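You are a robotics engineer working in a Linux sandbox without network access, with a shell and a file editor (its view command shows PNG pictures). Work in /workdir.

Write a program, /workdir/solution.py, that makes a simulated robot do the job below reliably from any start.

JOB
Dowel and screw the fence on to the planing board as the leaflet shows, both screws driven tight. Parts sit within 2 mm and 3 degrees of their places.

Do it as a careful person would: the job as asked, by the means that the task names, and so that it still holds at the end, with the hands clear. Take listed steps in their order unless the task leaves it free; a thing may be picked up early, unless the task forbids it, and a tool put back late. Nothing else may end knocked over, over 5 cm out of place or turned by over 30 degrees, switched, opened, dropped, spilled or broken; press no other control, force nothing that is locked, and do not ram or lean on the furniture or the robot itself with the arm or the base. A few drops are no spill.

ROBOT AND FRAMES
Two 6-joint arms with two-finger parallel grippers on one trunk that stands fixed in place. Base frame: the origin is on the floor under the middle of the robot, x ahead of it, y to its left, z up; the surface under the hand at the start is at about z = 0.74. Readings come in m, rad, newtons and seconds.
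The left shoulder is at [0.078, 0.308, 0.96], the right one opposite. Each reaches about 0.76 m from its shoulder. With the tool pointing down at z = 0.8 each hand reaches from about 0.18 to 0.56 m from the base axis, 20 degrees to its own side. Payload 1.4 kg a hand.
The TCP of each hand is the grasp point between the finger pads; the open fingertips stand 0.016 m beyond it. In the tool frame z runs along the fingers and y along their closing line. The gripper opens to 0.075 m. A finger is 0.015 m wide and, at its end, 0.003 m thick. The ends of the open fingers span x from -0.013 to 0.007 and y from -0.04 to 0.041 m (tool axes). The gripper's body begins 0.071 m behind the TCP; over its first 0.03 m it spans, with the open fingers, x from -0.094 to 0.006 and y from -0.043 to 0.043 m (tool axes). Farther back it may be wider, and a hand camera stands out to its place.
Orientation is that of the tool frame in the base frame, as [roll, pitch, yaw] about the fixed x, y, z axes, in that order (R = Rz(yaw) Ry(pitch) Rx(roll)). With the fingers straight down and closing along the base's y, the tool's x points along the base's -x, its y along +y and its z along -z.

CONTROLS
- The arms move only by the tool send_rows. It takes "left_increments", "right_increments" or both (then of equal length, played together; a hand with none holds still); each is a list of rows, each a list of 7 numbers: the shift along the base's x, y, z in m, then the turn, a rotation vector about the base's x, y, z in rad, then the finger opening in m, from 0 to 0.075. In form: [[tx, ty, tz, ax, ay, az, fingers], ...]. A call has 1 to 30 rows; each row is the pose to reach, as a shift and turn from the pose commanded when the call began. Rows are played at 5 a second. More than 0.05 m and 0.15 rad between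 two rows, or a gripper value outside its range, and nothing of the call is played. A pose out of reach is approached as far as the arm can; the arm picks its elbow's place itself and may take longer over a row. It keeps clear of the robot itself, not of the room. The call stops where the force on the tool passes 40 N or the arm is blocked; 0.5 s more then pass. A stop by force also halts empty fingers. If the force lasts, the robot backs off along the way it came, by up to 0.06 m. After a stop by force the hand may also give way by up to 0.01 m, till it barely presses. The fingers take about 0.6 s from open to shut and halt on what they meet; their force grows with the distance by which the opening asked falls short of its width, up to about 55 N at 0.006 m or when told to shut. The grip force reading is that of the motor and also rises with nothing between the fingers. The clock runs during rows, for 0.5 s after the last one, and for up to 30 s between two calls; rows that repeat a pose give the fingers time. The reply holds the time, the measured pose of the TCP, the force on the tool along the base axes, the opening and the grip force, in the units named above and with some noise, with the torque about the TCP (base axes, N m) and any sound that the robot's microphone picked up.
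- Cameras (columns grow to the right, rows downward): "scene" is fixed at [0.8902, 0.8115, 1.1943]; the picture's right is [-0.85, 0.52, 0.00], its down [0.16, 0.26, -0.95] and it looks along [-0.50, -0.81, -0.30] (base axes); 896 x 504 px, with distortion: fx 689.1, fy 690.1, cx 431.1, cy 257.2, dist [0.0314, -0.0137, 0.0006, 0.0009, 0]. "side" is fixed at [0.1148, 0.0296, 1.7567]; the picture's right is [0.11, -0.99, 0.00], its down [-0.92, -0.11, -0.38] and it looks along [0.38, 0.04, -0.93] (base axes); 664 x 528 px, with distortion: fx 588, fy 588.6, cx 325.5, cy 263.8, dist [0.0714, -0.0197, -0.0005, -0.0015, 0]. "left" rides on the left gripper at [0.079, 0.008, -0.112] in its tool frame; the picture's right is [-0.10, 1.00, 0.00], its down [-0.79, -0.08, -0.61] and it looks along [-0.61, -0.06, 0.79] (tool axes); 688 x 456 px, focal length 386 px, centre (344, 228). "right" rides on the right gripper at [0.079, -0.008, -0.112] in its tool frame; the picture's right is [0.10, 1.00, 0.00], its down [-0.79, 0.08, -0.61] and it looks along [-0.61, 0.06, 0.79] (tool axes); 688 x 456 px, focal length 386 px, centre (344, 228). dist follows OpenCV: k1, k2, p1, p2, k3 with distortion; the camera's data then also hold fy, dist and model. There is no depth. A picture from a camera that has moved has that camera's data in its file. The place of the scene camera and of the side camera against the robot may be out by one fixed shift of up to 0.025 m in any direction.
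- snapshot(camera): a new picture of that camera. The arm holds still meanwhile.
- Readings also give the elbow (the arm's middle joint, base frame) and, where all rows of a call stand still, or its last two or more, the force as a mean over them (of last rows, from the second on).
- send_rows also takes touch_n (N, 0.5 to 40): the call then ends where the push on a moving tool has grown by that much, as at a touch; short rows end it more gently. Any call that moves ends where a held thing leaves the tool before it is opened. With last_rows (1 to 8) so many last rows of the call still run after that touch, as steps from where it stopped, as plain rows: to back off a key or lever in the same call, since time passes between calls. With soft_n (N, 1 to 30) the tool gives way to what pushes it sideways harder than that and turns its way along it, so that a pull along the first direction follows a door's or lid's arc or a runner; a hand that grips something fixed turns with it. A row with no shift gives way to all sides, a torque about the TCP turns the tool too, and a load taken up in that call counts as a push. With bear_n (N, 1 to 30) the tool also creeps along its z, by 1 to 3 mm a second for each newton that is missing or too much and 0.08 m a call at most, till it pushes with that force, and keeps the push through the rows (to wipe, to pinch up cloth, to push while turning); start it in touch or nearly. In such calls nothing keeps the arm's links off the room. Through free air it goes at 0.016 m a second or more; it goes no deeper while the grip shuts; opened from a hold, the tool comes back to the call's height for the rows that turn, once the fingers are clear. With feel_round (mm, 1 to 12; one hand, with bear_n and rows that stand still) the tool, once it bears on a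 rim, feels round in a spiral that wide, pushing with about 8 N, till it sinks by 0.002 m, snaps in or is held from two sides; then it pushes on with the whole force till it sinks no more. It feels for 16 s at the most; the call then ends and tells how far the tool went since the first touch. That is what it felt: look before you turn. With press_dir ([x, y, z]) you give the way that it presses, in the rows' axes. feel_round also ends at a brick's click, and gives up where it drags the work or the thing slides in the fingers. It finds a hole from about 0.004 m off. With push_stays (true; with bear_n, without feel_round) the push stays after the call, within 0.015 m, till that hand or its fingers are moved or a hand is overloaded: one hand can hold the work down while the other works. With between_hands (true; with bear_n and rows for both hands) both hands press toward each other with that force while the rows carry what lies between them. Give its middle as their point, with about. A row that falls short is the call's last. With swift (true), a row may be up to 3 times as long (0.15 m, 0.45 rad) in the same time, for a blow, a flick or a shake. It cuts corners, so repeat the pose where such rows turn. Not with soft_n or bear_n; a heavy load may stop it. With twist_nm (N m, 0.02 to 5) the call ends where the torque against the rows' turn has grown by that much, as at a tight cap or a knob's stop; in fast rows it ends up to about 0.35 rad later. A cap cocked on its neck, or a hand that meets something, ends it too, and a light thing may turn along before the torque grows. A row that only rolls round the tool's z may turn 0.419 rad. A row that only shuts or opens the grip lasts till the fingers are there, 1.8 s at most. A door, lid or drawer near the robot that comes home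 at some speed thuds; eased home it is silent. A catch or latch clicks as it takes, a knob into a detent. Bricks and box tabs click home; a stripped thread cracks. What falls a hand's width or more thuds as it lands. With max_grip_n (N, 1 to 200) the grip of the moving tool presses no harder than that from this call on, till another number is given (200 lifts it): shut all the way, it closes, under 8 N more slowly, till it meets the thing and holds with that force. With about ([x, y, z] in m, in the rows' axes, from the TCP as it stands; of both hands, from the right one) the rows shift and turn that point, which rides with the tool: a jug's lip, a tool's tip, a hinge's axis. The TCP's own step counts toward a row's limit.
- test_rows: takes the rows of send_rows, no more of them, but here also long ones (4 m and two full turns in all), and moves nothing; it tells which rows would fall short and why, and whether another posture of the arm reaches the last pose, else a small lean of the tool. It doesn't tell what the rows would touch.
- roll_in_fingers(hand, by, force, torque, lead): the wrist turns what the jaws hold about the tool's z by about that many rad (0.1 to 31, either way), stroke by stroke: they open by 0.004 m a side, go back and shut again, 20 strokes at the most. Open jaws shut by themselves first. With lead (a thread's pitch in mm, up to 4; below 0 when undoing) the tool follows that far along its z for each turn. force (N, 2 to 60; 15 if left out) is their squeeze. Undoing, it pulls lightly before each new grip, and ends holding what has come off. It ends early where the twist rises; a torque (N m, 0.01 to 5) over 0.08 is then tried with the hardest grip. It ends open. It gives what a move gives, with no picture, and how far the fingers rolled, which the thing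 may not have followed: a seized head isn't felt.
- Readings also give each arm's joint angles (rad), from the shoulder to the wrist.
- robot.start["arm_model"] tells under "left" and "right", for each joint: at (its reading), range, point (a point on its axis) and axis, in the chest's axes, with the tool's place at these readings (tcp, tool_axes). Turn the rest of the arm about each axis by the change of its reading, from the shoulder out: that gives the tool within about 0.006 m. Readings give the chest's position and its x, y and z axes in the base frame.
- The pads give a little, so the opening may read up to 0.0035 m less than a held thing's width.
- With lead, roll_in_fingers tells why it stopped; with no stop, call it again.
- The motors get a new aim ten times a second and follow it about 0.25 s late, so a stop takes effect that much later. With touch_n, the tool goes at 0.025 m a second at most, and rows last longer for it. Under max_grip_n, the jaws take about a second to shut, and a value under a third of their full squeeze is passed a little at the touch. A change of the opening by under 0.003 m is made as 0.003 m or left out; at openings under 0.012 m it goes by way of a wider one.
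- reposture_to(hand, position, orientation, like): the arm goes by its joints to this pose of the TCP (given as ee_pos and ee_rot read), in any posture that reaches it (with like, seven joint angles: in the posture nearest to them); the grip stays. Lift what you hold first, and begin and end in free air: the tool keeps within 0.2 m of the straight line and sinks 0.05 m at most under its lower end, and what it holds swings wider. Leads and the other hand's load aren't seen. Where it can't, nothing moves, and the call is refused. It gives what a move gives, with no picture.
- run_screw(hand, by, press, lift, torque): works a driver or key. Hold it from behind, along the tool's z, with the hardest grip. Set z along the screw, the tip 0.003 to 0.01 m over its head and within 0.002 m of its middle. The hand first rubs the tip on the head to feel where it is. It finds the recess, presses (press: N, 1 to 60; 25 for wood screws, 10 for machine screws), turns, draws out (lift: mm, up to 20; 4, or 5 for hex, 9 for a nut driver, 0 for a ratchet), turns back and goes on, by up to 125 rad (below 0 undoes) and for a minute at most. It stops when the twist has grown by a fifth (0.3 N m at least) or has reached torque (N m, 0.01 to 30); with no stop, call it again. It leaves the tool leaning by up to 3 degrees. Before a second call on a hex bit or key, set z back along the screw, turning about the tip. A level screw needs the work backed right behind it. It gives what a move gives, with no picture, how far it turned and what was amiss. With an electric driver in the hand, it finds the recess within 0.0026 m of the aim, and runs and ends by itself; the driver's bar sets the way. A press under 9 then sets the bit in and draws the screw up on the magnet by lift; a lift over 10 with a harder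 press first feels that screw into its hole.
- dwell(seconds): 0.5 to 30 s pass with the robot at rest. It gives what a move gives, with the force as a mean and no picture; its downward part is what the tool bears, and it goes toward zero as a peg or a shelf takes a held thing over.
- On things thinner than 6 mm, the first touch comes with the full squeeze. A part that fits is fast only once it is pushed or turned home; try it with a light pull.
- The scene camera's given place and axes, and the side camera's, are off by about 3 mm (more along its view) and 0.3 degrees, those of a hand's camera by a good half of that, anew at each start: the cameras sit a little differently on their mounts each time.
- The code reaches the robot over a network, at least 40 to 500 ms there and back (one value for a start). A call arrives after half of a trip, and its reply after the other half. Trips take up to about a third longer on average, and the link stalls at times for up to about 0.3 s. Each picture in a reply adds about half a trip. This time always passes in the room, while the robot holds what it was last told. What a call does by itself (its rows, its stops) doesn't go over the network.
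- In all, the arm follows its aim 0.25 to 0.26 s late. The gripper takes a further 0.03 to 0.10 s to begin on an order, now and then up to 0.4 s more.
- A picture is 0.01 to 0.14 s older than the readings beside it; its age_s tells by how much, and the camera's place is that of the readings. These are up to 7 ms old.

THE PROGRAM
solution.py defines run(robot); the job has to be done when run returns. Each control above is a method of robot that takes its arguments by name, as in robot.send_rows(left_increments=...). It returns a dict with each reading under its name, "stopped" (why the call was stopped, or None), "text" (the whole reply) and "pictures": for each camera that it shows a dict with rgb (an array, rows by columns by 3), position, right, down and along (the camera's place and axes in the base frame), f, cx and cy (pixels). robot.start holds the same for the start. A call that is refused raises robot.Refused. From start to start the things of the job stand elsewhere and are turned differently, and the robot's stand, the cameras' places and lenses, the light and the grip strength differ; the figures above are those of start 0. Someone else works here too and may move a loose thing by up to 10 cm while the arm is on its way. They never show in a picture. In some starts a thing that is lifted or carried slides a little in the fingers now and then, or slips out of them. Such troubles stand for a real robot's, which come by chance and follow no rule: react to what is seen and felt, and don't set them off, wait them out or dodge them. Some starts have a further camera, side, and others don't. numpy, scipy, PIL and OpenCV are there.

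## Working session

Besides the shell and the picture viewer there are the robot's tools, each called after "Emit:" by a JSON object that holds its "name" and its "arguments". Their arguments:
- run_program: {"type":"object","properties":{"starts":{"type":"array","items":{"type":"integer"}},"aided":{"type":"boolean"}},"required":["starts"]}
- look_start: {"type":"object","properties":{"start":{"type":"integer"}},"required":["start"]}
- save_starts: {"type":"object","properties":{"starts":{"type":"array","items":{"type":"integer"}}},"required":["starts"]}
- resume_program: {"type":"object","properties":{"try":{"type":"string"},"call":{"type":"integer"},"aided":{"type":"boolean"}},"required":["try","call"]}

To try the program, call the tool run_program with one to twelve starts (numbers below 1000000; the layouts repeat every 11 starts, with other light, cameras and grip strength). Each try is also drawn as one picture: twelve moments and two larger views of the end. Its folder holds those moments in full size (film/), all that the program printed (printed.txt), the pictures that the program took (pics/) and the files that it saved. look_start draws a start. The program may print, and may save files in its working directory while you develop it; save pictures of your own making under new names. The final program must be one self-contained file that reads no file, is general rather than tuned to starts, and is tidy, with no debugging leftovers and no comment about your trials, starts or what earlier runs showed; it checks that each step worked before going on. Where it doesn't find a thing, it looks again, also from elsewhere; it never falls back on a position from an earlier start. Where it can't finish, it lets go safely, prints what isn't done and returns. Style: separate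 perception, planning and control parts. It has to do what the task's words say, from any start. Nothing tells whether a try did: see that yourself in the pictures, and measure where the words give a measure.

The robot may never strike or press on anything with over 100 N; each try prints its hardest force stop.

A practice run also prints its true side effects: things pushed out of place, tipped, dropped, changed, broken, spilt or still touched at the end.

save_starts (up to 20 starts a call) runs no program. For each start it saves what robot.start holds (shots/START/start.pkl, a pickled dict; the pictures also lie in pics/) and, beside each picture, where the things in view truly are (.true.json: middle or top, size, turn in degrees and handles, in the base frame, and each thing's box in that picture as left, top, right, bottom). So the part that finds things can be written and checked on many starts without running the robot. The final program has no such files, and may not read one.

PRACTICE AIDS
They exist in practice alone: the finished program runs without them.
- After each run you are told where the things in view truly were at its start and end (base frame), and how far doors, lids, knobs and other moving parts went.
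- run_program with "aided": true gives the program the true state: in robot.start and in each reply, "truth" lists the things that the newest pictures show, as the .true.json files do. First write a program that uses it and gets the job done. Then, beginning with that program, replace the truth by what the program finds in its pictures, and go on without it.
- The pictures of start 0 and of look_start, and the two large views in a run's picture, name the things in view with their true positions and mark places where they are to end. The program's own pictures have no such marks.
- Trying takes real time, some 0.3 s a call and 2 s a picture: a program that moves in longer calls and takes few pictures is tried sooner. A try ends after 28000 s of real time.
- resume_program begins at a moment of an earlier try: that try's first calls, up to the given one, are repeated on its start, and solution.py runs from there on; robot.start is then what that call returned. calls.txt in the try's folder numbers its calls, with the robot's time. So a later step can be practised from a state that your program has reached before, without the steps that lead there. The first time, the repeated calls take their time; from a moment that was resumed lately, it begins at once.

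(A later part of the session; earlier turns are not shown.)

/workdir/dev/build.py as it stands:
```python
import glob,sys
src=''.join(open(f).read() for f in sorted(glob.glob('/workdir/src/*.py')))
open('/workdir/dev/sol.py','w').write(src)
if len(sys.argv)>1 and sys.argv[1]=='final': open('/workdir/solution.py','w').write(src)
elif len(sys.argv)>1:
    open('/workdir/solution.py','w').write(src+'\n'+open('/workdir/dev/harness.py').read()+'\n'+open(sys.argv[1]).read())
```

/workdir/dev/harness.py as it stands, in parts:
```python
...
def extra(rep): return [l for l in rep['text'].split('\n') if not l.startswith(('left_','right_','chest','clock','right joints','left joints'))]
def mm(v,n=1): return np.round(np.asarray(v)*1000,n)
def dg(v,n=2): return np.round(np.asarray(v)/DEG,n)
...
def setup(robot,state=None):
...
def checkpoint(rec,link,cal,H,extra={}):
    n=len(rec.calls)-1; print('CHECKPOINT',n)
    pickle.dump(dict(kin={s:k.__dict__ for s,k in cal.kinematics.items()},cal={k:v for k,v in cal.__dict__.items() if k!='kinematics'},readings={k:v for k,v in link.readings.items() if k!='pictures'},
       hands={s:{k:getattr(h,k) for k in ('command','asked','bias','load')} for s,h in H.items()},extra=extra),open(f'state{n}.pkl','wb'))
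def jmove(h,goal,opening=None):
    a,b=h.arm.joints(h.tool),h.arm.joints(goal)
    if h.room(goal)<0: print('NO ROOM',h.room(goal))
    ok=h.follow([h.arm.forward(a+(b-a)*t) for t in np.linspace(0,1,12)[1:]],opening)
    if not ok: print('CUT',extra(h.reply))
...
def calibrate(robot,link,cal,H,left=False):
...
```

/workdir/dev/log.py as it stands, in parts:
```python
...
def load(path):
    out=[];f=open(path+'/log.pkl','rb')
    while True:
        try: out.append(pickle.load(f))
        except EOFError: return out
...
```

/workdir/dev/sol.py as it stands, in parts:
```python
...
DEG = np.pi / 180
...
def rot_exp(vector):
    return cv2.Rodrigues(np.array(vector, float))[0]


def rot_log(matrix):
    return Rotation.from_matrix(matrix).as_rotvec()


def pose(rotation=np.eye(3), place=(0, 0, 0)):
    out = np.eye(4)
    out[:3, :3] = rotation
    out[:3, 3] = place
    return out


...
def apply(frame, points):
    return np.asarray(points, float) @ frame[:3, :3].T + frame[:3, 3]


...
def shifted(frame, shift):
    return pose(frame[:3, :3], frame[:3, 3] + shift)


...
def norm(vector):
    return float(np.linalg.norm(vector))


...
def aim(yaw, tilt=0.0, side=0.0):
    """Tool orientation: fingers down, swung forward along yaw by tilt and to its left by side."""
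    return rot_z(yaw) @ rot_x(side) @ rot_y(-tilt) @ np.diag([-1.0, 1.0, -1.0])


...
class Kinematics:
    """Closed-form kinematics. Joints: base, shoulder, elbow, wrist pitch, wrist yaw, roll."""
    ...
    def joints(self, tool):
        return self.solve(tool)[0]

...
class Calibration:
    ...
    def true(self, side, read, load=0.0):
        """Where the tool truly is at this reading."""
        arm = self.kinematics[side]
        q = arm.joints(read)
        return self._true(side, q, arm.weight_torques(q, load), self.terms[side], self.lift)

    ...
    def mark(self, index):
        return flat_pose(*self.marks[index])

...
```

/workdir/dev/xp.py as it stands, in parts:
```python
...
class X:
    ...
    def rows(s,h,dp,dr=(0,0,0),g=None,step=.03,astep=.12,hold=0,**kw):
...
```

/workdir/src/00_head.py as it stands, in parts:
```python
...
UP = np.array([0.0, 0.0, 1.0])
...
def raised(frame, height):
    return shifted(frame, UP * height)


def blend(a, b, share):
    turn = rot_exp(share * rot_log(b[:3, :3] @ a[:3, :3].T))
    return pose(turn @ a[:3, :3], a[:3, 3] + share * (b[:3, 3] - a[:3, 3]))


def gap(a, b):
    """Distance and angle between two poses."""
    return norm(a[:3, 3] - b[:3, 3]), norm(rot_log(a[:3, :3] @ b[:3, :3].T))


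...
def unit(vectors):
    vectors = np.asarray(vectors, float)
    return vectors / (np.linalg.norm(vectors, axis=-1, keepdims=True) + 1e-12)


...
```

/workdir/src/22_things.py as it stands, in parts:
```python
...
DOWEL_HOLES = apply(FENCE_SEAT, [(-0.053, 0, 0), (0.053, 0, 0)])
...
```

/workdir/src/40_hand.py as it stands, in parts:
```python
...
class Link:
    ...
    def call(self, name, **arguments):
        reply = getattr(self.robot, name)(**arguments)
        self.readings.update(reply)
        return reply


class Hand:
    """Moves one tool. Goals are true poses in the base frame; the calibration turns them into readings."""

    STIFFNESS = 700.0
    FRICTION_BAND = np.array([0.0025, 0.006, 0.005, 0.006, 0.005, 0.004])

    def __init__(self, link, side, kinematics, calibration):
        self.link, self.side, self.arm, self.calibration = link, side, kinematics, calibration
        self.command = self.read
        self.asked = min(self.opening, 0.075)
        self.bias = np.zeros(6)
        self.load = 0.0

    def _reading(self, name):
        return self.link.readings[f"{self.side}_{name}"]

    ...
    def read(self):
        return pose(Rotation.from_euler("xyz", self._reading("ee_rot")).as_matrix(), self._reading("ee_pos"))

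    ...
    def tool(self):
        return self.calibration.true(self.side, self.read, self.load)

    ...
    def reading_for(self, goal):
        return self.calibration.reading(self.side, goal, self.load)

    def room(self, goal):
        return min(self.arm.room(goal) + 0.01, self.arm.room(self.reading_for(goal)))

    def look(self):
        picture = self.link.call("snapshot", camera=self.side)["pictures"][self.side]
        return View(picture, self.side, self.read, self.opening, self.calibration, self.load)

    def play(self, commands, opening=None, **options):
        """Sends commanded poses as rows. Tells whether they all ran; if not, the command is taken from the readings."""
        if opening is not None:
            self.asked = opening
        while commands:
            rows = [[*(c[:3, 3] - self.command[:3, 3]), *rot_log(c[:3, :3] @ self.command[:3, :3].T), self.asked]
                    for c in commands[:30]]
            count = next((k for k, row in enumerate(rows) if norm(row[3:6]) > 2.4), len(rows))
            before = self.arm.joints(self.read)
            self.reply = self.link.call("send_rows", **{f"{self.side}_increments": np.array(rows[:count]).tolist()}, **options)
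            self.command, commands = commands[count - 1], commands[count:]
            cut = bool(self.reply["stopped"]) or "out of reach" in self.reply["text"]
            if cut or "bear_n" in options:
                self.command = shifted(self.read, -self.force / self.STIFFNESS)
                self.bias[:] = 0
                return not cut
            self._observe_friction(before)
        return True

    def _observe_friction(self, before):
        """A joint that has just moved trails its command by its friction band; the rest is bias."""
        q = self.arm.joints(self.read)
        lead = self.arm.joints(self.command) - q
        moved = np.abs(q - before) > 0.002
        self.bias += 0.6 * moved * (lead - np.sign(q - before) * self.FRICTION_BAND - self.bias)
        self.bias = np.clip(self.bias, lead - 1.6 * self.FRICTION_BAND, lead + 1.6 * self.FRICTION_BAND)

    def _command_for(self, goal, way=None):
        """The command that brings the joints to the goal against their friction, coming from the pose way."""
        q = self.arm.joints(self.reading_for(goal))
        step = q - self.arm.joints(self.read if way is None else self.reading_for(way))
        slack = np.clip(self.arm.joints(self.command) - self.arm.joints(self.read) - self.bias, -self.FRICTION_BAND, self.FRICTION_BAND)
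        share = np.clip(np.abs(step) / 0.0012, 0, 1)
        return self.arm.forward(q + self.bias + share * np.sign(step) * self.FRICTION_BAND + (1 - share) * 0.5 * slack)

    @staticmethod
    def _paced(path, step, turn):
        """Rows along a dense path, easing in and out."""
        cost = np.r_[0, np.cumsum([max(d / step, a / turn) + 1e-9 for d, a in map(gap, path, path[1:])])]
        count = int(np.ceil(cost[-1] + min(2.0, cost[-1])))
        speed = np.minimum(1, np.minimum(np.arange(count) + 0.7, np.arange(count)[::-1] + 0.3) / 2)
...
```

View /workdir/v/m.png

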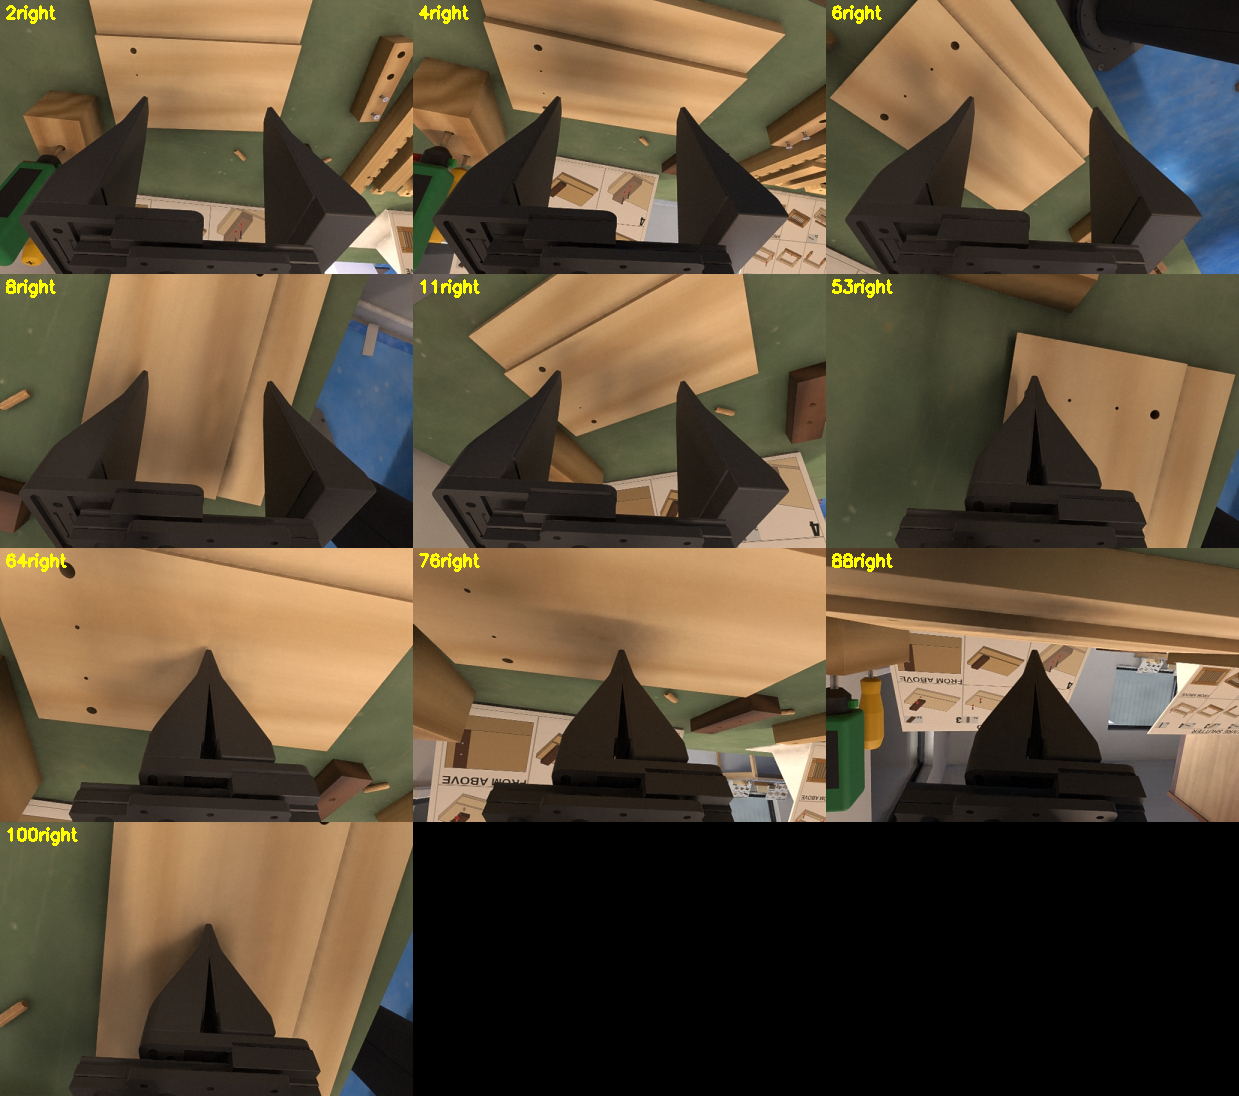

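```bash
cd /workdir; python3 -c "
import json
d=json.load(open('shots/0/pics/000_side.true.json'))
for t in (d if isinstance(d,list) else d.get('things',d)): print(t)
d=json.load(open('shots/0/pics/000_scene.true.json'))
for t in (d if isinstance(d,list) else d.get('things',d)): 
    if 'screw' in t['name']: print(t)
"; cat runs/005_start0/printed.txt | tail -30; ls runs/005_start0
```

```text
{'name': 'rebated birch bed', 'centre': [0.449, -0.182, 0.752], 'size': [0.26, 0.19, 0.024], 'yaw': 95.0, 'tilt': 180, 'foot_top_z': [0.74, 0.764], 'box': [391, 258, 547, 368]}
{'name': 'walnut fence', 'centre': [0.638, 0.02, 0.751], 'size': [0.14, 0.04, 0.022], 'yaw': -179.0, 'tilt': 0, 'foot_top_z': [0.74, 0.762], 'box': [349, 171, 376, 243]}
{'name': 'wooden dowel', 'centre': [0.609, -0.084, 0.744], 'size': [0.008, 0.008, 0.03], 'yaw': 139.0, 'tilt': 90, 'foot_top_z': [0.74, 0.748], 'box': [408, 221, 422, 233]}
{'name': 'wooden dowel', 'centre': [0.605, 0.083, 0.744], 'size': [0.008, 0.008, 0.03], 'yaw': 42.0, 'tilt': 90, 'foot_top_z': [0.74, 0.748], 'box': [320, 214, 334, 225]}
{'name': 'wood screw', 'centre': [0.443, 0.083, 0.763], 'size': [0.008, 0.008, 0.036], 'yaw': 11.0, 'tilt': 2, 'foot_top_z': [0.745, 0.781]}
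{'name': 'wood screw', 'centre': [0.473, 0.088, 0.763], 'size': [0.008, 0.008, 0.036], 'yaw': 11.0, 'tilt': 2, 'foot_top_z': [0.745, 0.781]}
{'name': 'walnut peg', 'centre': [0.405, 0.321, 0.765], 'size': [0.008, 0.008, 0.041], 'yaw': 90.0, 'tilt': 0, 'foot_top_z': [0.745, 0.786], 'box': [176, 295, 183, 304]}
{'name': 'walnut peg', 'centre': [0.405, 0.289, 0.765], 'size': [0.008, 0.008, 0.041], 'yaw': 90.0, 'tilt': 0, 'foot_top_z': [0.745, 0.786], 'box': [194, 298, 201, 307]}
{'name': 'walnut peg', 'centre': [0.405, 0.257, 0.765], 'size': [0.008, 0.008, 0.041], 'yaw': 90.0, 'tilt': 0, 'foot_top_z': [0.745, 0.786], 'box': [212, 299, 219, 308]}
{'name': 'peg block', 'centre': [0.405, 0.273, 0.751], 'size': [0.136, 0.04, 0.022], 'yaw': -90.0, 'tilt': 0, 'foot_top_z': [0.74, 0.762], 'box': [168, 291, 249, 324]}
{'name': 'electric cross screwdriver', 'centre': [0.567, -0.371, 0.899], 'size': [0.042, 0.042, 0.134], 'yaw': 0.0, 'tilt': 0, 'foot_top_z': [0.832, 0.966], 'box': [588, 195, 642, 227]}
{'name': 'walnut peg', 'centre': [0.405, 0.225, 0.765], 'size': [0.008, 0.008, 0.041], 'yaw': 90.0, 'tilt': 0, 'foot_top_z': [0.745, 0.786], 'box': [231, 302, 237, 311]}
{'name': 'way bar (green end pushed in: it drives in; red: o', 'centre': [0.567, -0.376, 0.848], 'moves': 'slides', 'axis': [0.0, -1.0, -0.01], 'now': 0.005, 'shut_open': [-0.005, 0.005]}
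{'name': 'electric cross screwdriver shaft', 'centre': [0.567, -0.37, 0.795], 'moves': 'turns', 'axis': [0.0, -0.01, 1.0], 'pivot': [0.568, -0.37, 0.746], 'now': 0.0, 'shut_open': [0.0, 360.0]}
{'name': 'cross screwdriver', 'centre': [0.651, -0.37, 0.841], 'size': [0.032, 0.028, 0.19], 'yaw': 0.0, 'tilt': 1, 'foot_top_z': [0.746, 0.936], 'box': [581, 163, 622, 206]}
{'name': 'tool block', 'centre': [0.61, -0.37, 0.775], 'size': [0.19, 0.07, 0.07], 'yaw': 0.0, 'tilt': 0, 'foot_top_z': [0.74, 0.81], 'box': [549, 178, 602, 221]}
{'name': 'wood screw', 'centre': [0.443, 0.083, 0.763], 'size': [0.008, 0.008, 0.036], 'yaw': 11.0, 'tilt': 2, 'foot_top_z': [0.745, 0.781], 'box': [425, 360, 431, 368]}
{'name': 'wood screw', 'centre': [0.473, 0.088, 0.763], 'size': [0.008, 0.008, 0.036], 'yaw': 11.0, 'tilt': 2, 'foot_top_z': [0.745, 0.781], 'box': [409, 366, 415, 375]}
{'name': 'electric cross screwdriver', 'centre': [0.567, -0.371, 0.899], 'size': [0.042, 0.042, 0.134], 'yaw': 0.0, 'tilt': 0, 'foot_top_z': [0.832, 0.966], 'box': [214, 175, 248, 254]}
{'name': 'electric cross screwdriver shaft', 'centre': [0.567, -0.37, 0.795], 'moves': 'turns', 'axis': [0.0, -0.01, 1.0], 'pivot': [0.568, -0.37, 0.746], 'now': 0.0, 'shut_open': [0.0, 360.0], 'box': [233, 254, 238, 266]}
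{'name': 'cross screwdriver', 'centre': [0.651, -0.37, 0.841], 'size': [0.032, 0.028, 0.19], 'yaw': 0.0, 'tilt': 1, 'foot_top_z': [0.746, 0.936], 'box': [171, 200, 194, 274]}
bed right 171 171 0.07 [ 6.3 -0.6  4.7] [0.68 1.2  2.28]
bed right 211 212 0.05 [-0.3 -1.2  0.9] [-0.97 -0.1   0.36]
bed right 182 182 0.03 [ 2.4 -1.7 -0.2] [-0.1   0.18  0.07]
bed right 89 93 0.05 [11.   1.9  5.2] [ 0.3  -0.24 -0.26]
bed right 190 190 0.03 [-1.3  0.2 -0.3] [-0.17 -0.06  0.34]
bed mark [ 0.4492 -0.1837  0.0925] true [0.449, -0.182, 0.752] 95.0
cpu 0.81781298
CHECKPOINT 11
[-0.6  0.2  3.1] [-0.7  0.4 -1.3] [0.1 0.4 0.1] [-0.3  0.7 -2.1] 0.44 [ 1.  4. -4.  2. -1. -3.]
[-0.4  0.8 -1.8] [1.5 1.2 2.2] [0.5 0.6 0.4] [-0.9 -0.9  0.6] 0.54 [-2. -7. 13. -2.  0. -3.]
[-3.2 -1.4 -3. ] [-0.3  0.   1.6] [-0.7  0.1 -0.3] [-0.1 -0.5  1. ] 0.44 [-3. -5. -3.  3.  2. -2.]
[ 0.5 -0.9  2.8] [-0.2 -0.1 -1. ] [ 0.7 -0.4 -0.1] [-1.4  0.3  1.5] 0.4 [ 1. -2.  3. -3. -2. -2.]
[ 0.6  0.6 -1. ] [-0.7 -0.3  1.3] [ 0.1 -0.4 -1.8] [2.  1.8 3.9] 0.26 [ 1. -5.  6. -0. -2. -2.]
[-2.  -0.7 -2.5] [ 0.2 -0.9  2.6] [-0.3  0.5 -1.1] [-1.  -1.2 -0.3] 0.5 [ 0. -2.  3.  3.  2.  1.]
[-2.  -0.9 -2.9] [3.1 0.1 3.3] [-2.3  0.5 -2.2] [-1.1 -1.9 -0.1] 1.26 [-1. -4.  7.  4. -2.  2.]
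[ 0.8 -1.2  0.9] [-1.2 -0.4  0.1] [-2.2 -0.7 -1.8] [-0.7 -1.4 -0.1] 0.42 [ 0. -1. -9. 12.  2. -1.]
bed right 126 127 0.06 [ 0.2 -0.   0.2] [-0.05  0.1   0.09]
touch 0 False [ 2.  -0.4  9.3] [0.3 0.4 0.4] [ 1.7 -0.3  8. ] [0.9 0.5 1.5]
touch 30 False [ 0.2 -2.1  4.6] [1.  0.  0.3] [ 0.9 -2.5  4.5] [-0.7  0.2 -0.1]
touch 60 False [ 1.4 -0.1  9.7] [ 0.2  0.4 -0.8] [2.8 0.7 8.1] [-1.1  0.3  0.9]
touch -25 False [ 0.6 -1.4  3.1] [1.6 1.4 1. ] [ 0.2 -1.5  2.9] [-1.2 -0.6  0.7]
calls.txt
film
film.png
log.pkl
pics
printed.txt
solution.py
state11.pkl
```

```bash
cd /workdir; cat > /tmp/a.py <<'E'
import sys; sys.path.insert(0,'/workdir/dev')
from sol import *; from log import load
np.set_printoptions(precision=1,suppress=True,linewidth=170,floatmode='fixed')
L=load('runs/005_start0'); st=L[0][2]
K=Kinematics(st['arm_model']['right'],st['chest position'])
def rd(r): return pose(Rotation.from_euler('xyz',r['right_ee_rot']).as_matrix(),r['right_ee_pos'])
cmd=rd(st); q0=K.joints(cmd); c0=q0
for i,(n,a,r) in enumerate(L[1:54],1):
    if n!='send_rows': continue
    row=np.array(a['right_increments'][-1]); cmd=pose(rot_exp(row[3:6])@cmd[:3,:3],cmd[:3,3]+row[:3])
    q=K.joints(rd(r)); c=K.joints(cmd)
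    if i>10: print(i,len(a['right_increments']),'dc',1000*(c-c0),'dq',1000*(q-q0),'lead',1000*(c-q))
    q0=q;c0=c
E
python3 /tmp/a.py
```

```text
12 21 dc [  -28.1   613.7  -573.8   175.0  -395.5 -2272.3] dq [  -26.9   592.3  -558.2   162.6  -385.9 -2260.9] lead [ -2.2  15.3 -12.5   7.9  -6.1  -5.5]
13 1 dc [-0.2  6.8 -4.3 -2.6  4.6 -1.2] dq [ 0.3 13.8 -7.9  0.7  0.4  2.7] lead [-2.7  8.3 -9.0  4.5 -1.8 -9.4]
14 1 dc [ -0.3 -14.0   7.0  -5.6   0.0  -7.6] dq [ -0.4  -1.6  -3.2   3.9  -0.0 -10.3] lead [-2.7 -4.1  1.2 -5.0 -1.8 -6.8]
15 1 dc [  0.4   0.0   9.7 -11.4   0.0  11.3] dq [  0.7   0.5   8.1 -12.3   0.0  10.0] lead [-3.0 -4.6  2.8 -4.1 -1.8 -5.4]
16 1 dc [ -0.4  -0.0 -12.5  16.7  -0.1 -10.7] dq [ -2.1  -2.4   1.8   1.2  -0.6 -12.7] lead [ -1.3  -2.2 -11.6  11.4  -1.3  -3.4]
17 1 dc [ 0.8 -1.4 -5.5  6.5  2.5 12.2] dq [ 1.8  1.1 -5.5  4.9 -0.1  9.6] lead [ -2.3  -4.7 -11.6  12.9   1.3  -0.8]
18 1 dc [-1.2  0.0 -1.8  3.1  1.0 -9.3] dq [ -0.5   2.6 -22.2  19.3  -0.1  -0.6] lead [-2.9 -7.3  8.8 -3.3  2.3 -9.5]
19 1 dc [  0.0 -10.2  21.5 -20.5   0.4   0.0] dq [ -1.0  -8.7  23.3 -21.0   1.7  -1.3] lead [-2.0 -8.8  7.0 -2.8  1.0 -8.1]
20 1 dc [  0.8  14.2 -12.5  16.1  -8.1   1.7] dq [-0.7  2.1 -1.1 11.0 -4.5 -7.7] lead [-0.5  3.3 -4.4  2.3 -2.5  1.3]
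21 1 dc [  1.7   0.9  -0.0 -14.5  11.9  11.9] dq [  2.9   8.3 -18.2  -0.6   4.6  15.5] lead [ -1.7  -4.1  13.9 -11.6   4.8  -2.3]
22 2 dc [ -7.8 -18.4  20.7  -0.5 -10.9 -15.3] dq [ -4.7 -12.2  37.7 -13.1  -4.2 -13.4] lead [ -4.9 -10.3  -3.2   1.0  -1.9  -4.1]
23 1 dc [  0.8  13.9 -22.6  17.4  11.7   9.8] dq [ -0.8   1.1 -25.1  16.8   5.6   3.6] lead [-3.3  2.5 -0.6  1.6  4.2  2.0]
24 1 dc [  2.3  -0.0  12.5 -16.7 -11.7  -5.6] dq [  1.8  -1.5  13.4 -14.3  -4.6  -1.5] lead [-2.7  4.1 -1.5 -0.7 -2.9 -2.0]
25 1 dc [ -3.3   0.0 -15.5  15.9  11.1   4.2] dq [ -2.8   2.1 -11.6   9.7   4.0   5.5] lead [-3.2  2.0 -5.4  5.5  4.2 -3.4]
26 1 dc [  6.0   0.9  11.4 -13.9 -11.3 -10.4] dq [ 4.5  0.4  5.0 -7.3 -5.3 -9.2] lead [-1.7  2.4  1.0 -1.0 -1.9 -4.5]
27 1 dc [ -4.3  17.5 -40.1  26.6  12.0  13.0] dq [ -5.0  13.8 -37.4  24.5  10.3   5.8] lead [-1.0  6.2 -1.7  1.0 -0.2  2.6]
28 1 dc [  7.2   2.9  13.7 -16.9 -14.2   0.2] dq [  4.7   5.2  10.8 -13.0  -9.6  -1.6] lead [ 1.4  3.9  1.2 -2.9 -4.8  4.4]
29 1 dc [ -4.0  -5.8 -12.8  14.8  11.5   0.4] dq [-2.2  0.1 -6.0  2.6  3.4  1.7] lead [-0.4 -2.0 -5.6  9.4  3.4  3.1]
30 1 dc [ 5.3 -2.5 10.9  1.3 -8.1 -0.6] dq [ 3.7  1.9 -7.1 19.5 -3.2  2.5] lead [ 1.2 -6.4 12.4 -8.8 -1.5 -0.0]
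31 1 dc [ -6.4  -3.9  11.1 -22.4  10.5  -8.8] dq [ -4.3  -2.1  19.7 -25.8   7.6  -4.3] lead [-0.9 -8.2  3.9 -5.4  1.3 -4.5]
32 1 dc [  5.5 -14.0  20.1  -8.2 -13.2   8.7] dq [  2.2 -13.2  17.8 -11.8  -5.6  -0.9] lead [ 2.4 -9.0  6.2 -1.8 -6.3  5.1]
33 1 dc [ -4.6   0.2 -11.3  16.2   4.8   0.3] dq [-0.6 -1.2 -5.5 14.5 -1.6  7.6] lead [-1.5 -7.5  0.4 -0.1  0.1 -2.2]
34 1 dc [  0.3   5.2  12.0 -16.5   5.4 -11.0] dq [ -1.2   3.1   5.3 -12.8   2.3  -7.5] lead [ 0.1 -5.3  7.0 -3.9  3.2 -5.7]
35 2 dc [  3.3 -11.2 -11.2  15.1  -5.3   9.6] dq [  3.1  -6.7 -11.8  10.8   0.4  -1.2] lead [ 0.4 -9.8  7.6  0.5 -2.5  5.1]
36 2 dc [ -6.1  14.4  15.9 -15.3  -3.6   1.4] dq [ -5.0   3.2  13.7 -10.5  -1.8   4.9] lead [-0.8  1.4  9.8 -4.3 -4.2  1.5]
37 1 dc [  9.1 -28.0  40.7 -22.1   8.8   2.0] dq [  4.8 -15.2  48.5 -24.1   3.0   1.8] lead [  3.5 -11.4   2.0  -2.3   1.6   1.7]
38 1 dc [ -0.5   1.5 -15.6  14.4 -11.0  -3.7] dq [ -0.3  -3.5 -12.3  10.7  -6.2  -2.0] lead [ 3.3 -6.4 -1.3  1.4 -3.2 -0.0]
39 2 dc [  0.3  13.1  11.8 -16.0  12.7   7.3] dq [  2.1   0.8  11.5 -16.8   4.1   3.1] lead [ 1.5  5.9 -1.1  2.2  5.3  4.2]
40 1 dc [ -5.6  -0.0 -15.1  18.1  -1.6  -8.8] dq [-3.4  1.0 -5.3 11.3  1.5 -1.2] lead [ -0.7   4.8 -10.9   9.0   2.2  -3.5]
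41 1 dc [  6.2  -0.0  -2.0 -12.5  -8.2   1.6] dq [  3.5   1.5 -15.3   1.5  -3.7  -1.4] lead [ 2.0  3.3  2.5 -5.0 -2.3 -0.4]
42 1 dc [ -7.0 -19.0  33.7 -10.3  11.4   0.1] dq [ -3.4  -2.4  31.7 -11.1   3.9   1.0] lead [ -1.6 -13.3   4.5  -4.2   5.2  -1.2]
43 1 dc [  4.3  -3.0 -11.9  -1.0 -10.9  -2.8] dq [ -0.3  -6.8 -13.3  -1.9  -4.8  -0.1] lead [ 3.0 -9.5  5.9 -3.3 -1.0 -4.0]
44 2 dc [ 1.1 13.1 16.1  4.9 11.9 -0.0] dq [ 3.1  1.7 19.2 -1.8  6.2 -1.5] lead [ 1.0  2.0  2.8  3.4  4.7 -2.4]
45 2 dc [ -6.2  -2.6 -15.4   7.1 -11.8   4.5] dq [-4.2  0.1 -6.5  6.1 -6.2 -2.9] lead [-1.0 -0.7 -6.2  4.5 -0.9  5.0]
46 1 dc [  6.3  -1.5  -1.6 -14.4  11.9   8.1] dq [  4.4  -0.5 -14.2 -10.4  10.7   9.0] lead [ 1.0 -1.7  6.5  0.4  0.3  4.2]
47 1 dc [  2.3  11.8  -7.1  24.1 -14.2  -7.2] dq [ -0.6   6.7  -2.0  13.1 -10.2  -6.0] lead [ 3.9  3.4  1.4 11.5 -3.6  3.0]
48 1 dc [ 0.6  1.0  1.6  1.0 11.8 10.7] dq [ 1.9  3.2 -3.8  9.6  3.8 12.2] lead [2.6 1.1 6.7 2.9 4.4 1.5]
49 1 dc [ -1.0 -13.0  11.4 -16.8  -7.6 -12.6] dq [ 1.2 -0.6 11.4 -8.6 -3.5 -5.7] lead [  0.4 -11.2   6.7  -5.4   0.4  -5.4]
50 1 dc [ -3.5   0.5 -14.9   7.8  10.5  -1.2] dq [-5.1 -5.1 -3.2 -0.9  9.4 -1.8] lead [ 2.0 -5.6 -5.0  3.3  1.6 -4.8]
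51 1 dc [  7.3  14.2  -2.9   4.6 -13.9   1.8] dq [  8.1   0.9   3.1  -5.5 -11.6  -0.9] lead [  1.1   7.8 -11.0  13.3  -0.7  -2.0]
52 1 dc [-11.9   7.7 -29.1  19.3  12.6  -7.0] dq [ -7.8  14.2 -41.8  27.4   5.2  -4.9] lead [-3.0  1.3  1.7  5.1  6.7 -4.1]
```

```bash
cd /workdir; cat > dev/e2.py <<'E'
def run(robot):
    rec,link,cal,H,_=setup(robot,'/workdir/runs/005_start0/state11.pkl'); h=H['right']
    B=cal.mark(0)
    g=pose(aim(100*DEG,-30*DEG),apply(B,DOWEL_HOLES[0]+[0,0,.05]))
    jmove(h,g,0.0); c=h.command
    def send(name,rows,n=8):
        out=[]
        for k in range(n):
            R=rows(k) if callable(rows) else rows
            link.call('send_rows',right_increments=[[*r,*[0]*(6-len(r)),0.0] for r in R]); out.append(np.r_[1000*(h.read[:3,3]-c[:3,3]),rot_log(h.read[:3,:3]@c[:3,:3].T)/DEG])
        out=np.array(out); print(name,'mean',out.mean(0).round(2),'sd',out.std(0).round(2),'z',out[:,2].round(1))
    z=[0,0,0]
    send('still',[z],4)
    send('tiny',lambda k:[[1e-5*(-1)**k,0,0]])
    send('0.1mm',lambda k:[[1e-4*(-1)**k,0,0]])
    send('0.1mm hold',lambda k:[[1e-4*(-1)**k,0,0]]*4)
    send('updown',[[0,0,.004],[0,0,.008],[0,0,.008],[0,0,.005],[0,0,.002],z])
    send('updown hold',[[0,0,.004],[0,0,.008],[0,0,.008],[0,0,.005],[0,0,.002],z,z,z])
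    send('updown slow',[[0,0,t*.001] for t in (4,8,8,7,6,5,4,3,2,1,.5,0)])
    send('turn tiny',lambda k:[[0,0,0,0,0,1e-3*(-1)**k]])
    send('many tiny',[[1e-4*(-1)**k,0,0] for k in range(9)]+[z])
    send('degauss',[np.array([1,1,1])*t*.001 for t in (4,4,-3.2,-3.2,2.5,2.5,-1.9,-1.9,1.4,1.4,-1,-1,.5,0)])
E
python3 dev/build.py dev/e2.py
```

```text
(no output)
```

Emit:
{"name": "resume_program", "arguments": {"try": "005_start0", "call": 11, "aided": true}}

```text
start 0: the program ran to its end; ended at 186 s after 77 calls; force stops 0; side effects: none; picture: runs/006_start0/film.png
truly, at the start (base frame, m): rebated birch bed middle [0.449, -0.182, 0.752], turned 95.0 degrees; walnut fence middle [0.638, 0.02, 0.751], turned -179.0 degrees; wooden dowel middle [0.609, -0.084, 0.744], turned 139.0 degrees; wooden dowel middle [0.605, 0.083, 0.744], turned 42.0 degrees; wood screw middle [0.443, 0.083, 0.763], turned 11.0 degrees; wood screw middle [0.473, 0.088, 0.763], turned 11.0 degrees; walnut peg middle [0.405, 0.321, 0.765], turned 90.0 degrees; walnut peg middle [0.405, 0.289, 0.765], turned 90.0 degrees; walnut peg middle [0.405, 0.257, 0.765], turned 90.0 degrees; peg block middle [0.405, 0.273, 0.751], turned -90.0 degrees; electric cross screwdriver middle [0.567, -0.371, 0.899], turned 0.0 degrees; walnut peg middle [0.405, 0.225, 0.765], turned 90.0 degrees; way bar (green end pushed in: it drives in; red: o middle [0.567, -0.376, 0.848], slid to 0.005 (shut -0.005, open 0.005); electric cross screwdriver shaft middle [0.567, -0.37, 0.795], turned to 0.0 degrees (shut 0.0, open 360.0); cross screwdriver middle [0.651, -0.37, 0.841], turned 0.0 degrees; tool block middle [0.61, -0.37, 0.775], turned 0.0 degrees
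truly, at the end (base frame, m): rebated birch bed middle [0.449, -0.182, 0.752], turned 95.0 degrees; walnut fence middle [0.638, 0.02, 0.751], turned -179.0 degrees; wooden dowel middle [0.609, -0.084, 0.744], turned 139.0 degrees; wooden dowel middle [0.605, 0.083, 0.744], turned 42.0 degrees; wood screw middle [0.443, 0.083, 0.763], turned 11.0 degrees; wood screw middle [0.473, 0.088, 0.763], turned 11.0 degrees; electric cross screwdriver shaft middle [0.567, -0.37, 0.795], turned to 0.0 degrees (shut 0.0, open 360.0); way bar (green end pushed in: it drives in; red: o middle [0.567, -0.376, 0.848], slid to 0.005 (shut -0.005, open 0.005); electric cross screwdriver middle [0.567, -0.371, 0.899], turned 0.0 degrees; tool block middle [0.61, -0.37, 0.775], turned 0.0 degrees; walnut peg middle [0.405, 0.321, 0.765], turned 90.0 degrees; cross screwdriver middle [0.651, -0.37, 0.841], turned 0.0 degrees; walnut peg middle [0.405, 0.289, 0.765], turned 90.0 degrees; walnut peg middle [0.405, 0.257, 0.765], turned 90.0 degrees; peg block middle [0.405, 0.273, 0.751], turned -90.0 degrees; walnut peg middle [0.405, 0.225, 0.765], turned 90.0 degrees
truly, parts that move: way bar (green end pushed in: it drives in; red: o slides from -5 (shut) to 5 (open) mm: 5 at the start, 5 to 5 on the way, 5 at the end; electric cross screwdriver shaft turns from 0 (shut) to 360 (open) degrees: 0 at the start, 0 to 0 on the way, 0 at the end
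still mean [-1.02 -0.47  0.79  0.49 -0.06 -0.27] sd [0. 0. 0. 0. 0. 0.] z [0.8 0.8 0.8 0.8]
tiny mean [-1.12 -0.47  0.71  0.48 -0.   -0.31] sd [0.   0.   0.04 0.01 0.07 0.04] z [0.8 0.8 0.7 0.7 0.7 0.7 0.7 0.7]
0.1mm mean [-1.15 -0.07  0.41  0.44  0.04 -0.22] sd [0.11 0.07 0.08 0.02 0.05 0.03] z [0.6 0.5 0.3 0.4 0.4 0.4 0.4 0.4]
0.1mm hold mean [-0.91 -0.07  0.37  0.48 -0.01 -0.19] sd [0.08 0.05 0.12 0.   0.   0.  ] z [0.4 0.4 0.4 0.5 0.5 0.5 0.2 0.2]
updown mean [ 0.1   0.45  1.61  0.29 -0.09 -0.19] sd [0.38 0.5  0.47 0.08 0.07 0.04] z [1.6 1.5 1.1 2.  2.5 2.  1.2 1.1]
updown hold mean [-0.01  0.7   2.02  0.25 -0.05 -0.18] sd [0.41 0.29 0.56 0.02 0.05 0.06] z [1.5 2.  2.9 2.7 2.5 1.8 1.3 1.6]
updown slow mean [-0.4   0.46  1.69  0.2  -0.   -0.16] sd [0.33 0.25 0.52 0.05 0.09 0.06] z [1.2 1.8 1.4 2.  2.5 1.1 1.2 2.4]
turn tiny mean [-0.45  0.41  1.85  0.17  0.08 -0.16] sd [0.24 0.14 0.3  0.01 0.05 0.02] z [2.1 2.1 2.  2.  2.  2.  1.4 1.3]
many tiny mean [-0.35  0.31  0.6   0.16 -0.   -0.17] sd [0.08 0.13 0.18 0.03 0.   0.07] z [0.9 0.7 0.7 0.7 0.6 0.6 0.4 0.3]
degauss mean [-0.75  0.07 -0.96  0.08  0.13 -0.13] sd [0.15 0.26 0.34 0.03 0.08 0.04] z [-0.5 -0.6 -0.6 -1.2 -1.5 -0.9 -1.  -1.3]
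```

```bash
cd /workdir; cat > dev/e2.py <<'E'
def run(robot):
    rec,link,cal,H,_=setup(robot,'/workdir/runs/005_start0/state11.pkl'); h=H['right']
    B=cal.mark(0)
    g=pose(aim(100*DEG,-30*DEG),apply(B,DOWEL_HOLES[0]+[0,0,.09]))
    jmove(h,g,0.0)
    def send(R):
        link.call('send_rows',right_increments=[[*r,*[0]*(6-len(r)),0.0] for r in R]); r=np.r_[R[-1],[0]*6][:6]; h.command=pose(rot_exp(r[3:])@h.command[:3,:3],h.command[:3,3]+r[:3])
    for s,n in ((2,1),(1,1),(.5,1),(.25,1),(2,8)):
        out=[]
        send([[0,0,.02]]);send([[0,0,-.006]])
        for k in range(10):
            send([[0,0,-s*.001*(i+1)/n] for i in range(n)]); out.append(1000*(h.read[:3,3]-h.command[:3,3]))
        out=np.array(out); print(s,n,'sd diff',np.diff(out,axis=0).std(0).round(2),'sd',out.std(0).round(2),out[:,2].round(1))
    rng=np.random.default_rng(0)
    for gain in (1,.7):
      for t in range(4):
        G=shifted(h.read,rng.normal(0,.004,3)); send([G[:3,3]-h.command[:3,3]]); out=[]
        for k in range(9):
            e=np.r_[G[:3,3]-h.read[:3,3],rot_log(G[:3,:3]@h.read[:3,:3].T)]; out.append(norm(e[:3])*1000); send([e*gain])
        print(gain,np.round(out,1),dg(norm(e[3:])))
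E
python3 dev/build.py dev/e2.py
```

```text
(no output)
```

Emit:
{"name": "resume_program", "arguments": {"try": "005_start0", "call": 11, "aided": true}}

```text
start 0: the program ran to its end; ended at 195 s after 141 calls; force stops 0; side effects: none; picture: runs/007_start0/film.png
truly, at the start (base frame, m): rebated birch bed middle [0.449, -0.182, 0.752], turned 95.0 degrees; walnut fence middle [0.638, 0.02, 0.751], turned -179.0 degrees; wooden dowel middle [0.609, -0.084, 0.744], turned 139.0 degrees; wooden dowel middle [0.605, 0.083, 0.744], turned 42.0 degrees; wood screw middle [0.443, 0.083, 0.763], turned 11.0 degrees; wood screw middle [0.473, 0.088, 0.763], turned 11.0 degrees; walnut peg middle [0.405, 0.321, 0.765], turned 90.0 degrees; walnut peg middle [0.405, 0.289, 0.765], turned 90.0 degrees; walnut peg middle [0.405, 0.257, 0.765], turned 90.0 degrees; peg block middle [0.405, 0.273, 0.751], turned -90.0 degrees; electric cross screwdriver middle [0.567, -0.371, 0.899], turned 0.0 degrees; walnut peg middle [0.405, 0.225, 0.765], turned 90.0 degrees; way bar (green end pushed in: it drives in; red: o middle [0.567, -0.376, 0.848], slid to 0.005 (shut -0.005, open 0.005); electric cross screwdriver shaft middle [0.567, -0.37, 0.795], turned to 0.0 degrees (shut 0.0, open 360.0); cross screwdriver middle [0.651, -0.37, 0.841], turned 0.0 degrees; tool block middle [0.61, -0.37, 0.775], turned 0.0 degrees
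truly, at the end (base frame, m): rebated birch bed middle [0.449, -0.182, 0.752], turned 95.0 degrees; walnut fence middle [0.638, 0.02, 0.751], turned -179.0 degrees; wooden dowel middle [0.609, -0.084, 0.744], turned 139.0 degrees; wooden dowel middle [0.605, 0.083, 0.744], turned 42.0 degrees; wood screw middle [0.443, 0.083, 0.763], turned 11.0 degrees; wood screw middle [0.473, 0.088, 0.763], turned 11.0 degrees; way bar (green end pushed in: it drives in; red: o middle [0.567, -0.376, 0.848], slid to 0.005 (shut -0.005, open 0.005); electric cross screwdriver middle [0.567, -0.371, 0.899], turned 0.0 degrees; electric cross screwdriver shaft middle [0.567, -0.37, 0.795], turned to 0.0 degrees (shut 0.0, open 360.0); tool block middle [0.61, -0.37, 0.775], turned 0.0 degrees; cross screwdriver middle [0.651, -0.37, 0.841], turned 0.0 degrees; walnut peg middle [0.405, 0.321, 0.765], turned 90.0 degrees; walnut peg middle [0.405, 0.289, 0.765], turned 90.0 degrees; walnut peg middle [0.405, 0.257, 0.765], turned 90.0 degrees; peg block middle [0.405, 0.273, 0.751], turned -90.0 degrees; walnut peg middle [0.405, 0.225, 0.765], turned 90.0 degrees
truly, parts that move: way bar (green end pushed in: it drives in; red: o slides from -5 (shut) to 5 (open) mm: 5 at the start, 5 to 5 on the way, 5 at the end; electric cross screwdriver shaft turns from 0 (shut) to 360 (open) degrees: 0 at the start, 0 to 0 on the way, 0 at the end
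2 1 sd diff [0.54 0.26 0.55] sd [0.42 0.25 0.32] [2.  1.1 2.1 1.8 1.8 1.5 1.9 2.2 1.7 2.2]
1 1 sd diff [0.52 0.44 0.64] sd [0.46 0.28 0.42] [2.4 1.9 2.1 2.1 2.8 1.6 2.5 2.6 3.1 2.5]
0.5 1 sd diff [0.34 0.37 0.53] sd [0.22 0.25 0.45] [1.8 2.5 2.2 1.9 2.4 1.5 1.5 1.9 1.1 1.2]
0.25 1 sd diff [0.16 0.06 0.33] sd [0.25 0.1  0.38] [0.5 0.7 1.  1.2 1.5 1.7 1.1 1.4 1.7 1.3]
2 8 sd diff [0.33 0.42 0.56] sd [0.22 0.24 0.36] [3.1 3.  3.  3.1 2.3 3.  3.2 2.4 2.5 3.5]
1 [1.9 1.2 0.6 1.2 1.1 0.6 0.5 0.7 2.5] 0.29
1 [1.5 0.6 0.6 0.3 1.6 1.1 0.6 0.4 0.6] 0.1
1 [1.5 0.5 0.3 0.4 0.4 0.4 0.3 2.2 1. ] 0.29
1 [2.1 2.  1.  1.  1.5 0.9 0.4 1.3 1.1] 0.18
0.7 [1.5 0.2 0.3 0.6 0.4 0.3 0.9 0.9 0.8] 0.31
0.7 [1.6 0.9 1.8 1.3 1.  1.1 0.9 1.1 0.9] 0.16
0.7 [2.3 1.6 0.9 1.  2.3 1.6 0.6 1.  1.1] 0.11
0.7 [2.7 1.3 0.6 0.8 1.6 0.5 1.1 0.7 0.6] 0.21
```

```bash
cd /workdir; python3 - <<'E'
s=open('src/40_hand.py').read()
a=s.index('    def play(self')
new='''    def play(self, commands, opening=None, **options):
        """Sends commanded poses as rows. Tells whether they all ran; if not, the command is taken from the readings."""
        if opening is not None:
            self.asked = opening
        while commands:
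            rows = [[*difference(command, self.command), self.asked] for command in commands[:30]]
            count = next((k for k, row in enumerate(rows) if norm(row[3:6]) > 2.4), len(rows))
            self.reply = self.link.call("send_rows", **{f"{self.side}_increments": np.array(rows[:count]).tolist()}, **options)
            self.command, commands = commands[count - 1], commands[count:]
            cut = bool(self.reply["stopped"]) or "out of reach" in self.reply["text"]
            if cut or "bear_n" in options:
                self.command = shifted(self.read, -self.force / self.STIFFNESS)
                return not cut
        return True

    def _command_for(self, goal):
        return moved(self.reading_for(goal), self.trim)

    @staticmethod
    def _paced(path, step, turn):
        """Rows along a dense path, easing in and out."""
        cost = np.r_[0, np.cumsum([max(d / step, a / turn) + 1e-9 for d, a in map(gap, path, path[1:])])]
        count = int(np.ceil(cost[-1] + min(2.0, cost[-1])))
        speed = np.minimum(1, np.minimum(np.arange(count) + 0.7, np.arange(count)[::-1] + 0.3) / 2)
        marks = np.interp(np.cumsum(speed) / speed.sum() * cost[-1], cost, np.arange(len(path)))
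        pieces = np.minimum(marks.astype(int), len(path) - 2)
        return [blend(path[k], path[k + 1], mark - k) for k, mark in zip(pieces, marks)]

    def follow(self, goals, opening=None, step=0.035, turn=0.125):
        """Runs through a dense path of true poses."""
        self.trim = np.r_[UP * 9.81 * self.load / self.STIFFNESS, 0, 0, 0]
        return self.play(self._paced([self.command] + [self._command_for(goal) for goal in goals], step, turn), opening)

    def line(self, goal, opening=None, step=0.015, turn=0.08, **options):
        """Straight to the goal."""
        return self.play(self._paced([self.command, self._command_for(goal)], step, turn), opening, **options)

    def settle(self, goal, within=0.0006, point=(0, 0, 0), weights=(1, 1, 1), tries=8):
        """Corrects until the readings put a point of the tool where the goal has it."""
        for attempt in range(tries + 1):
            miss = norm(weights * (apply(goal, point) - apply(self.tool, point)))
            if miss < within and gap(self.tool, goal)[1] < 0.4 * DEG + 4 * within:
                return True
            if attempt < tries:
                self.trim = np.clip(self.trim + 0.85 * difference(self.reading_for(goal), self.read), -self.TRIM, self.TRIM)
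                self.line(goal)
        return miss < 2 * within

    def nudge(self, shift, step=0.01, hold=0, **options):
        """Shifts the command itself, as in contact."""
        count = max(1, int(np.ceil(norm(shift) / step)))
        rows = [shifted(self.command, np.multiply(shift, (k + 1) / count)) for k in range(count)]
        return self.play(rows + rows[-1:] * hold, **options)

    def grip(self, opening, **options):
        self.play([self.command] * 4, opening, **options)
        return self.opening
'''
s=s[:a]+new
s=s.replace('''    FRICTION_BAND = np.array([0.0025, 0.006, 0.005, 0.006, 0.005, 0.004])
''','''    TRIM = np.array([0.012, 0.012, 0.02, 0.04, 0.04, 0.04])
''').replace('self.bias = np.zeros(6)','self.trim = np.zeros(6)')
open('src/40_hand.py','w').write(s)
s=open('src/00_head.py').read()
s=s.replace('''def blend(a, b, share):''','''def difference(a, b):
    """The shift and the turn, in the base's axes, that take pose b to pose a."""
    return np.r_[a[:3, 3] - b[:3, 3], rot_log(a[:3, :3] @ b[:3, :3].T)]


def moved(frame, change):
    return pose(rot_exp(change[3:]) @ frame[:3, :3], frame[:3, 3] + change[:3])


def blend(a, b, share):''')
open('src/00_head.py','w').write(s)
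s=open('dev/harness.py').read()
s=s.replace("'bias'","'trim'")
s+='''
def tr(link,names,cam='side'):
    T=link.call('snapshot',camera=cam)['truth']
    print('  T',' | '.join(f"{t['name'][-12:]} {t.get('pivot',t['centre'])} y{t.get('yaw',t.get('now'))} t{t.get('tilt',t.get('axis'))}" for t in T if any(n in t['name'] for n in names)))
    return T
def st(h,tag=''):
    print(tag,'tcp',mm(h.tool[:3,3]),'F',h.force,'M',np.array(h._reading('moment')),'w',mm(h.opening),h._reading('grasp_force'),extra(h.link.readings))
def viewpose(h,c,yaw,tilt,side,d,axis=(-.42,0,.907)):
    R=aim(yaw*DEG,tilt*DEG,side*DEG); p=c-d*R@axis-R@[.079,0,-.112]
    while h.room(pose(R,p))<.01: p[:2]+=unit((h.arm.base-p)[:2])*.01
    return pose(R,p)
'''
open('dev/harness.py','w').write(s)
E
cat > dev/e3.py <<'E'
def run(robot):
    rec,link,cal,H,_=setup(robot); h=H['right']
    calibrate(robot,link,cal,H,True)
    jmove(H['left'],pose(aim(0,10*DEG),[.32,.33,.98]))
    checkpoint(rec,link,cal,H)
    D=np.array([.567,-.3705,.905]); R=aim(0,65*DEG); g=pose(R,D)
    pre=g@pose(place=(0,0,-.09)); jmove(h,pre,.075); h.look()
    h.line(g@pose(place=(0,0,-.04))); h.look(); h.line(g); h.settle(g,.001); h.look(); st(h,'at')
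    h.grip(0); h.grip(0); st(h,'grip'); h.look(); tr(link,['electric'],'scene')
    h.line(raised(g,.10)); st(h,'lift'); h.look(); tr(link,['electric'],'scene'); print(mm(h.read[:3,3]-h.command[:3,3]))
    link.call('dwell',seconds=1); st(h,'dwell')
    checkpoint(rec,link,cal,H)
E
python3 dev/build.py dev/e3.py
```

```text
(no output)
```

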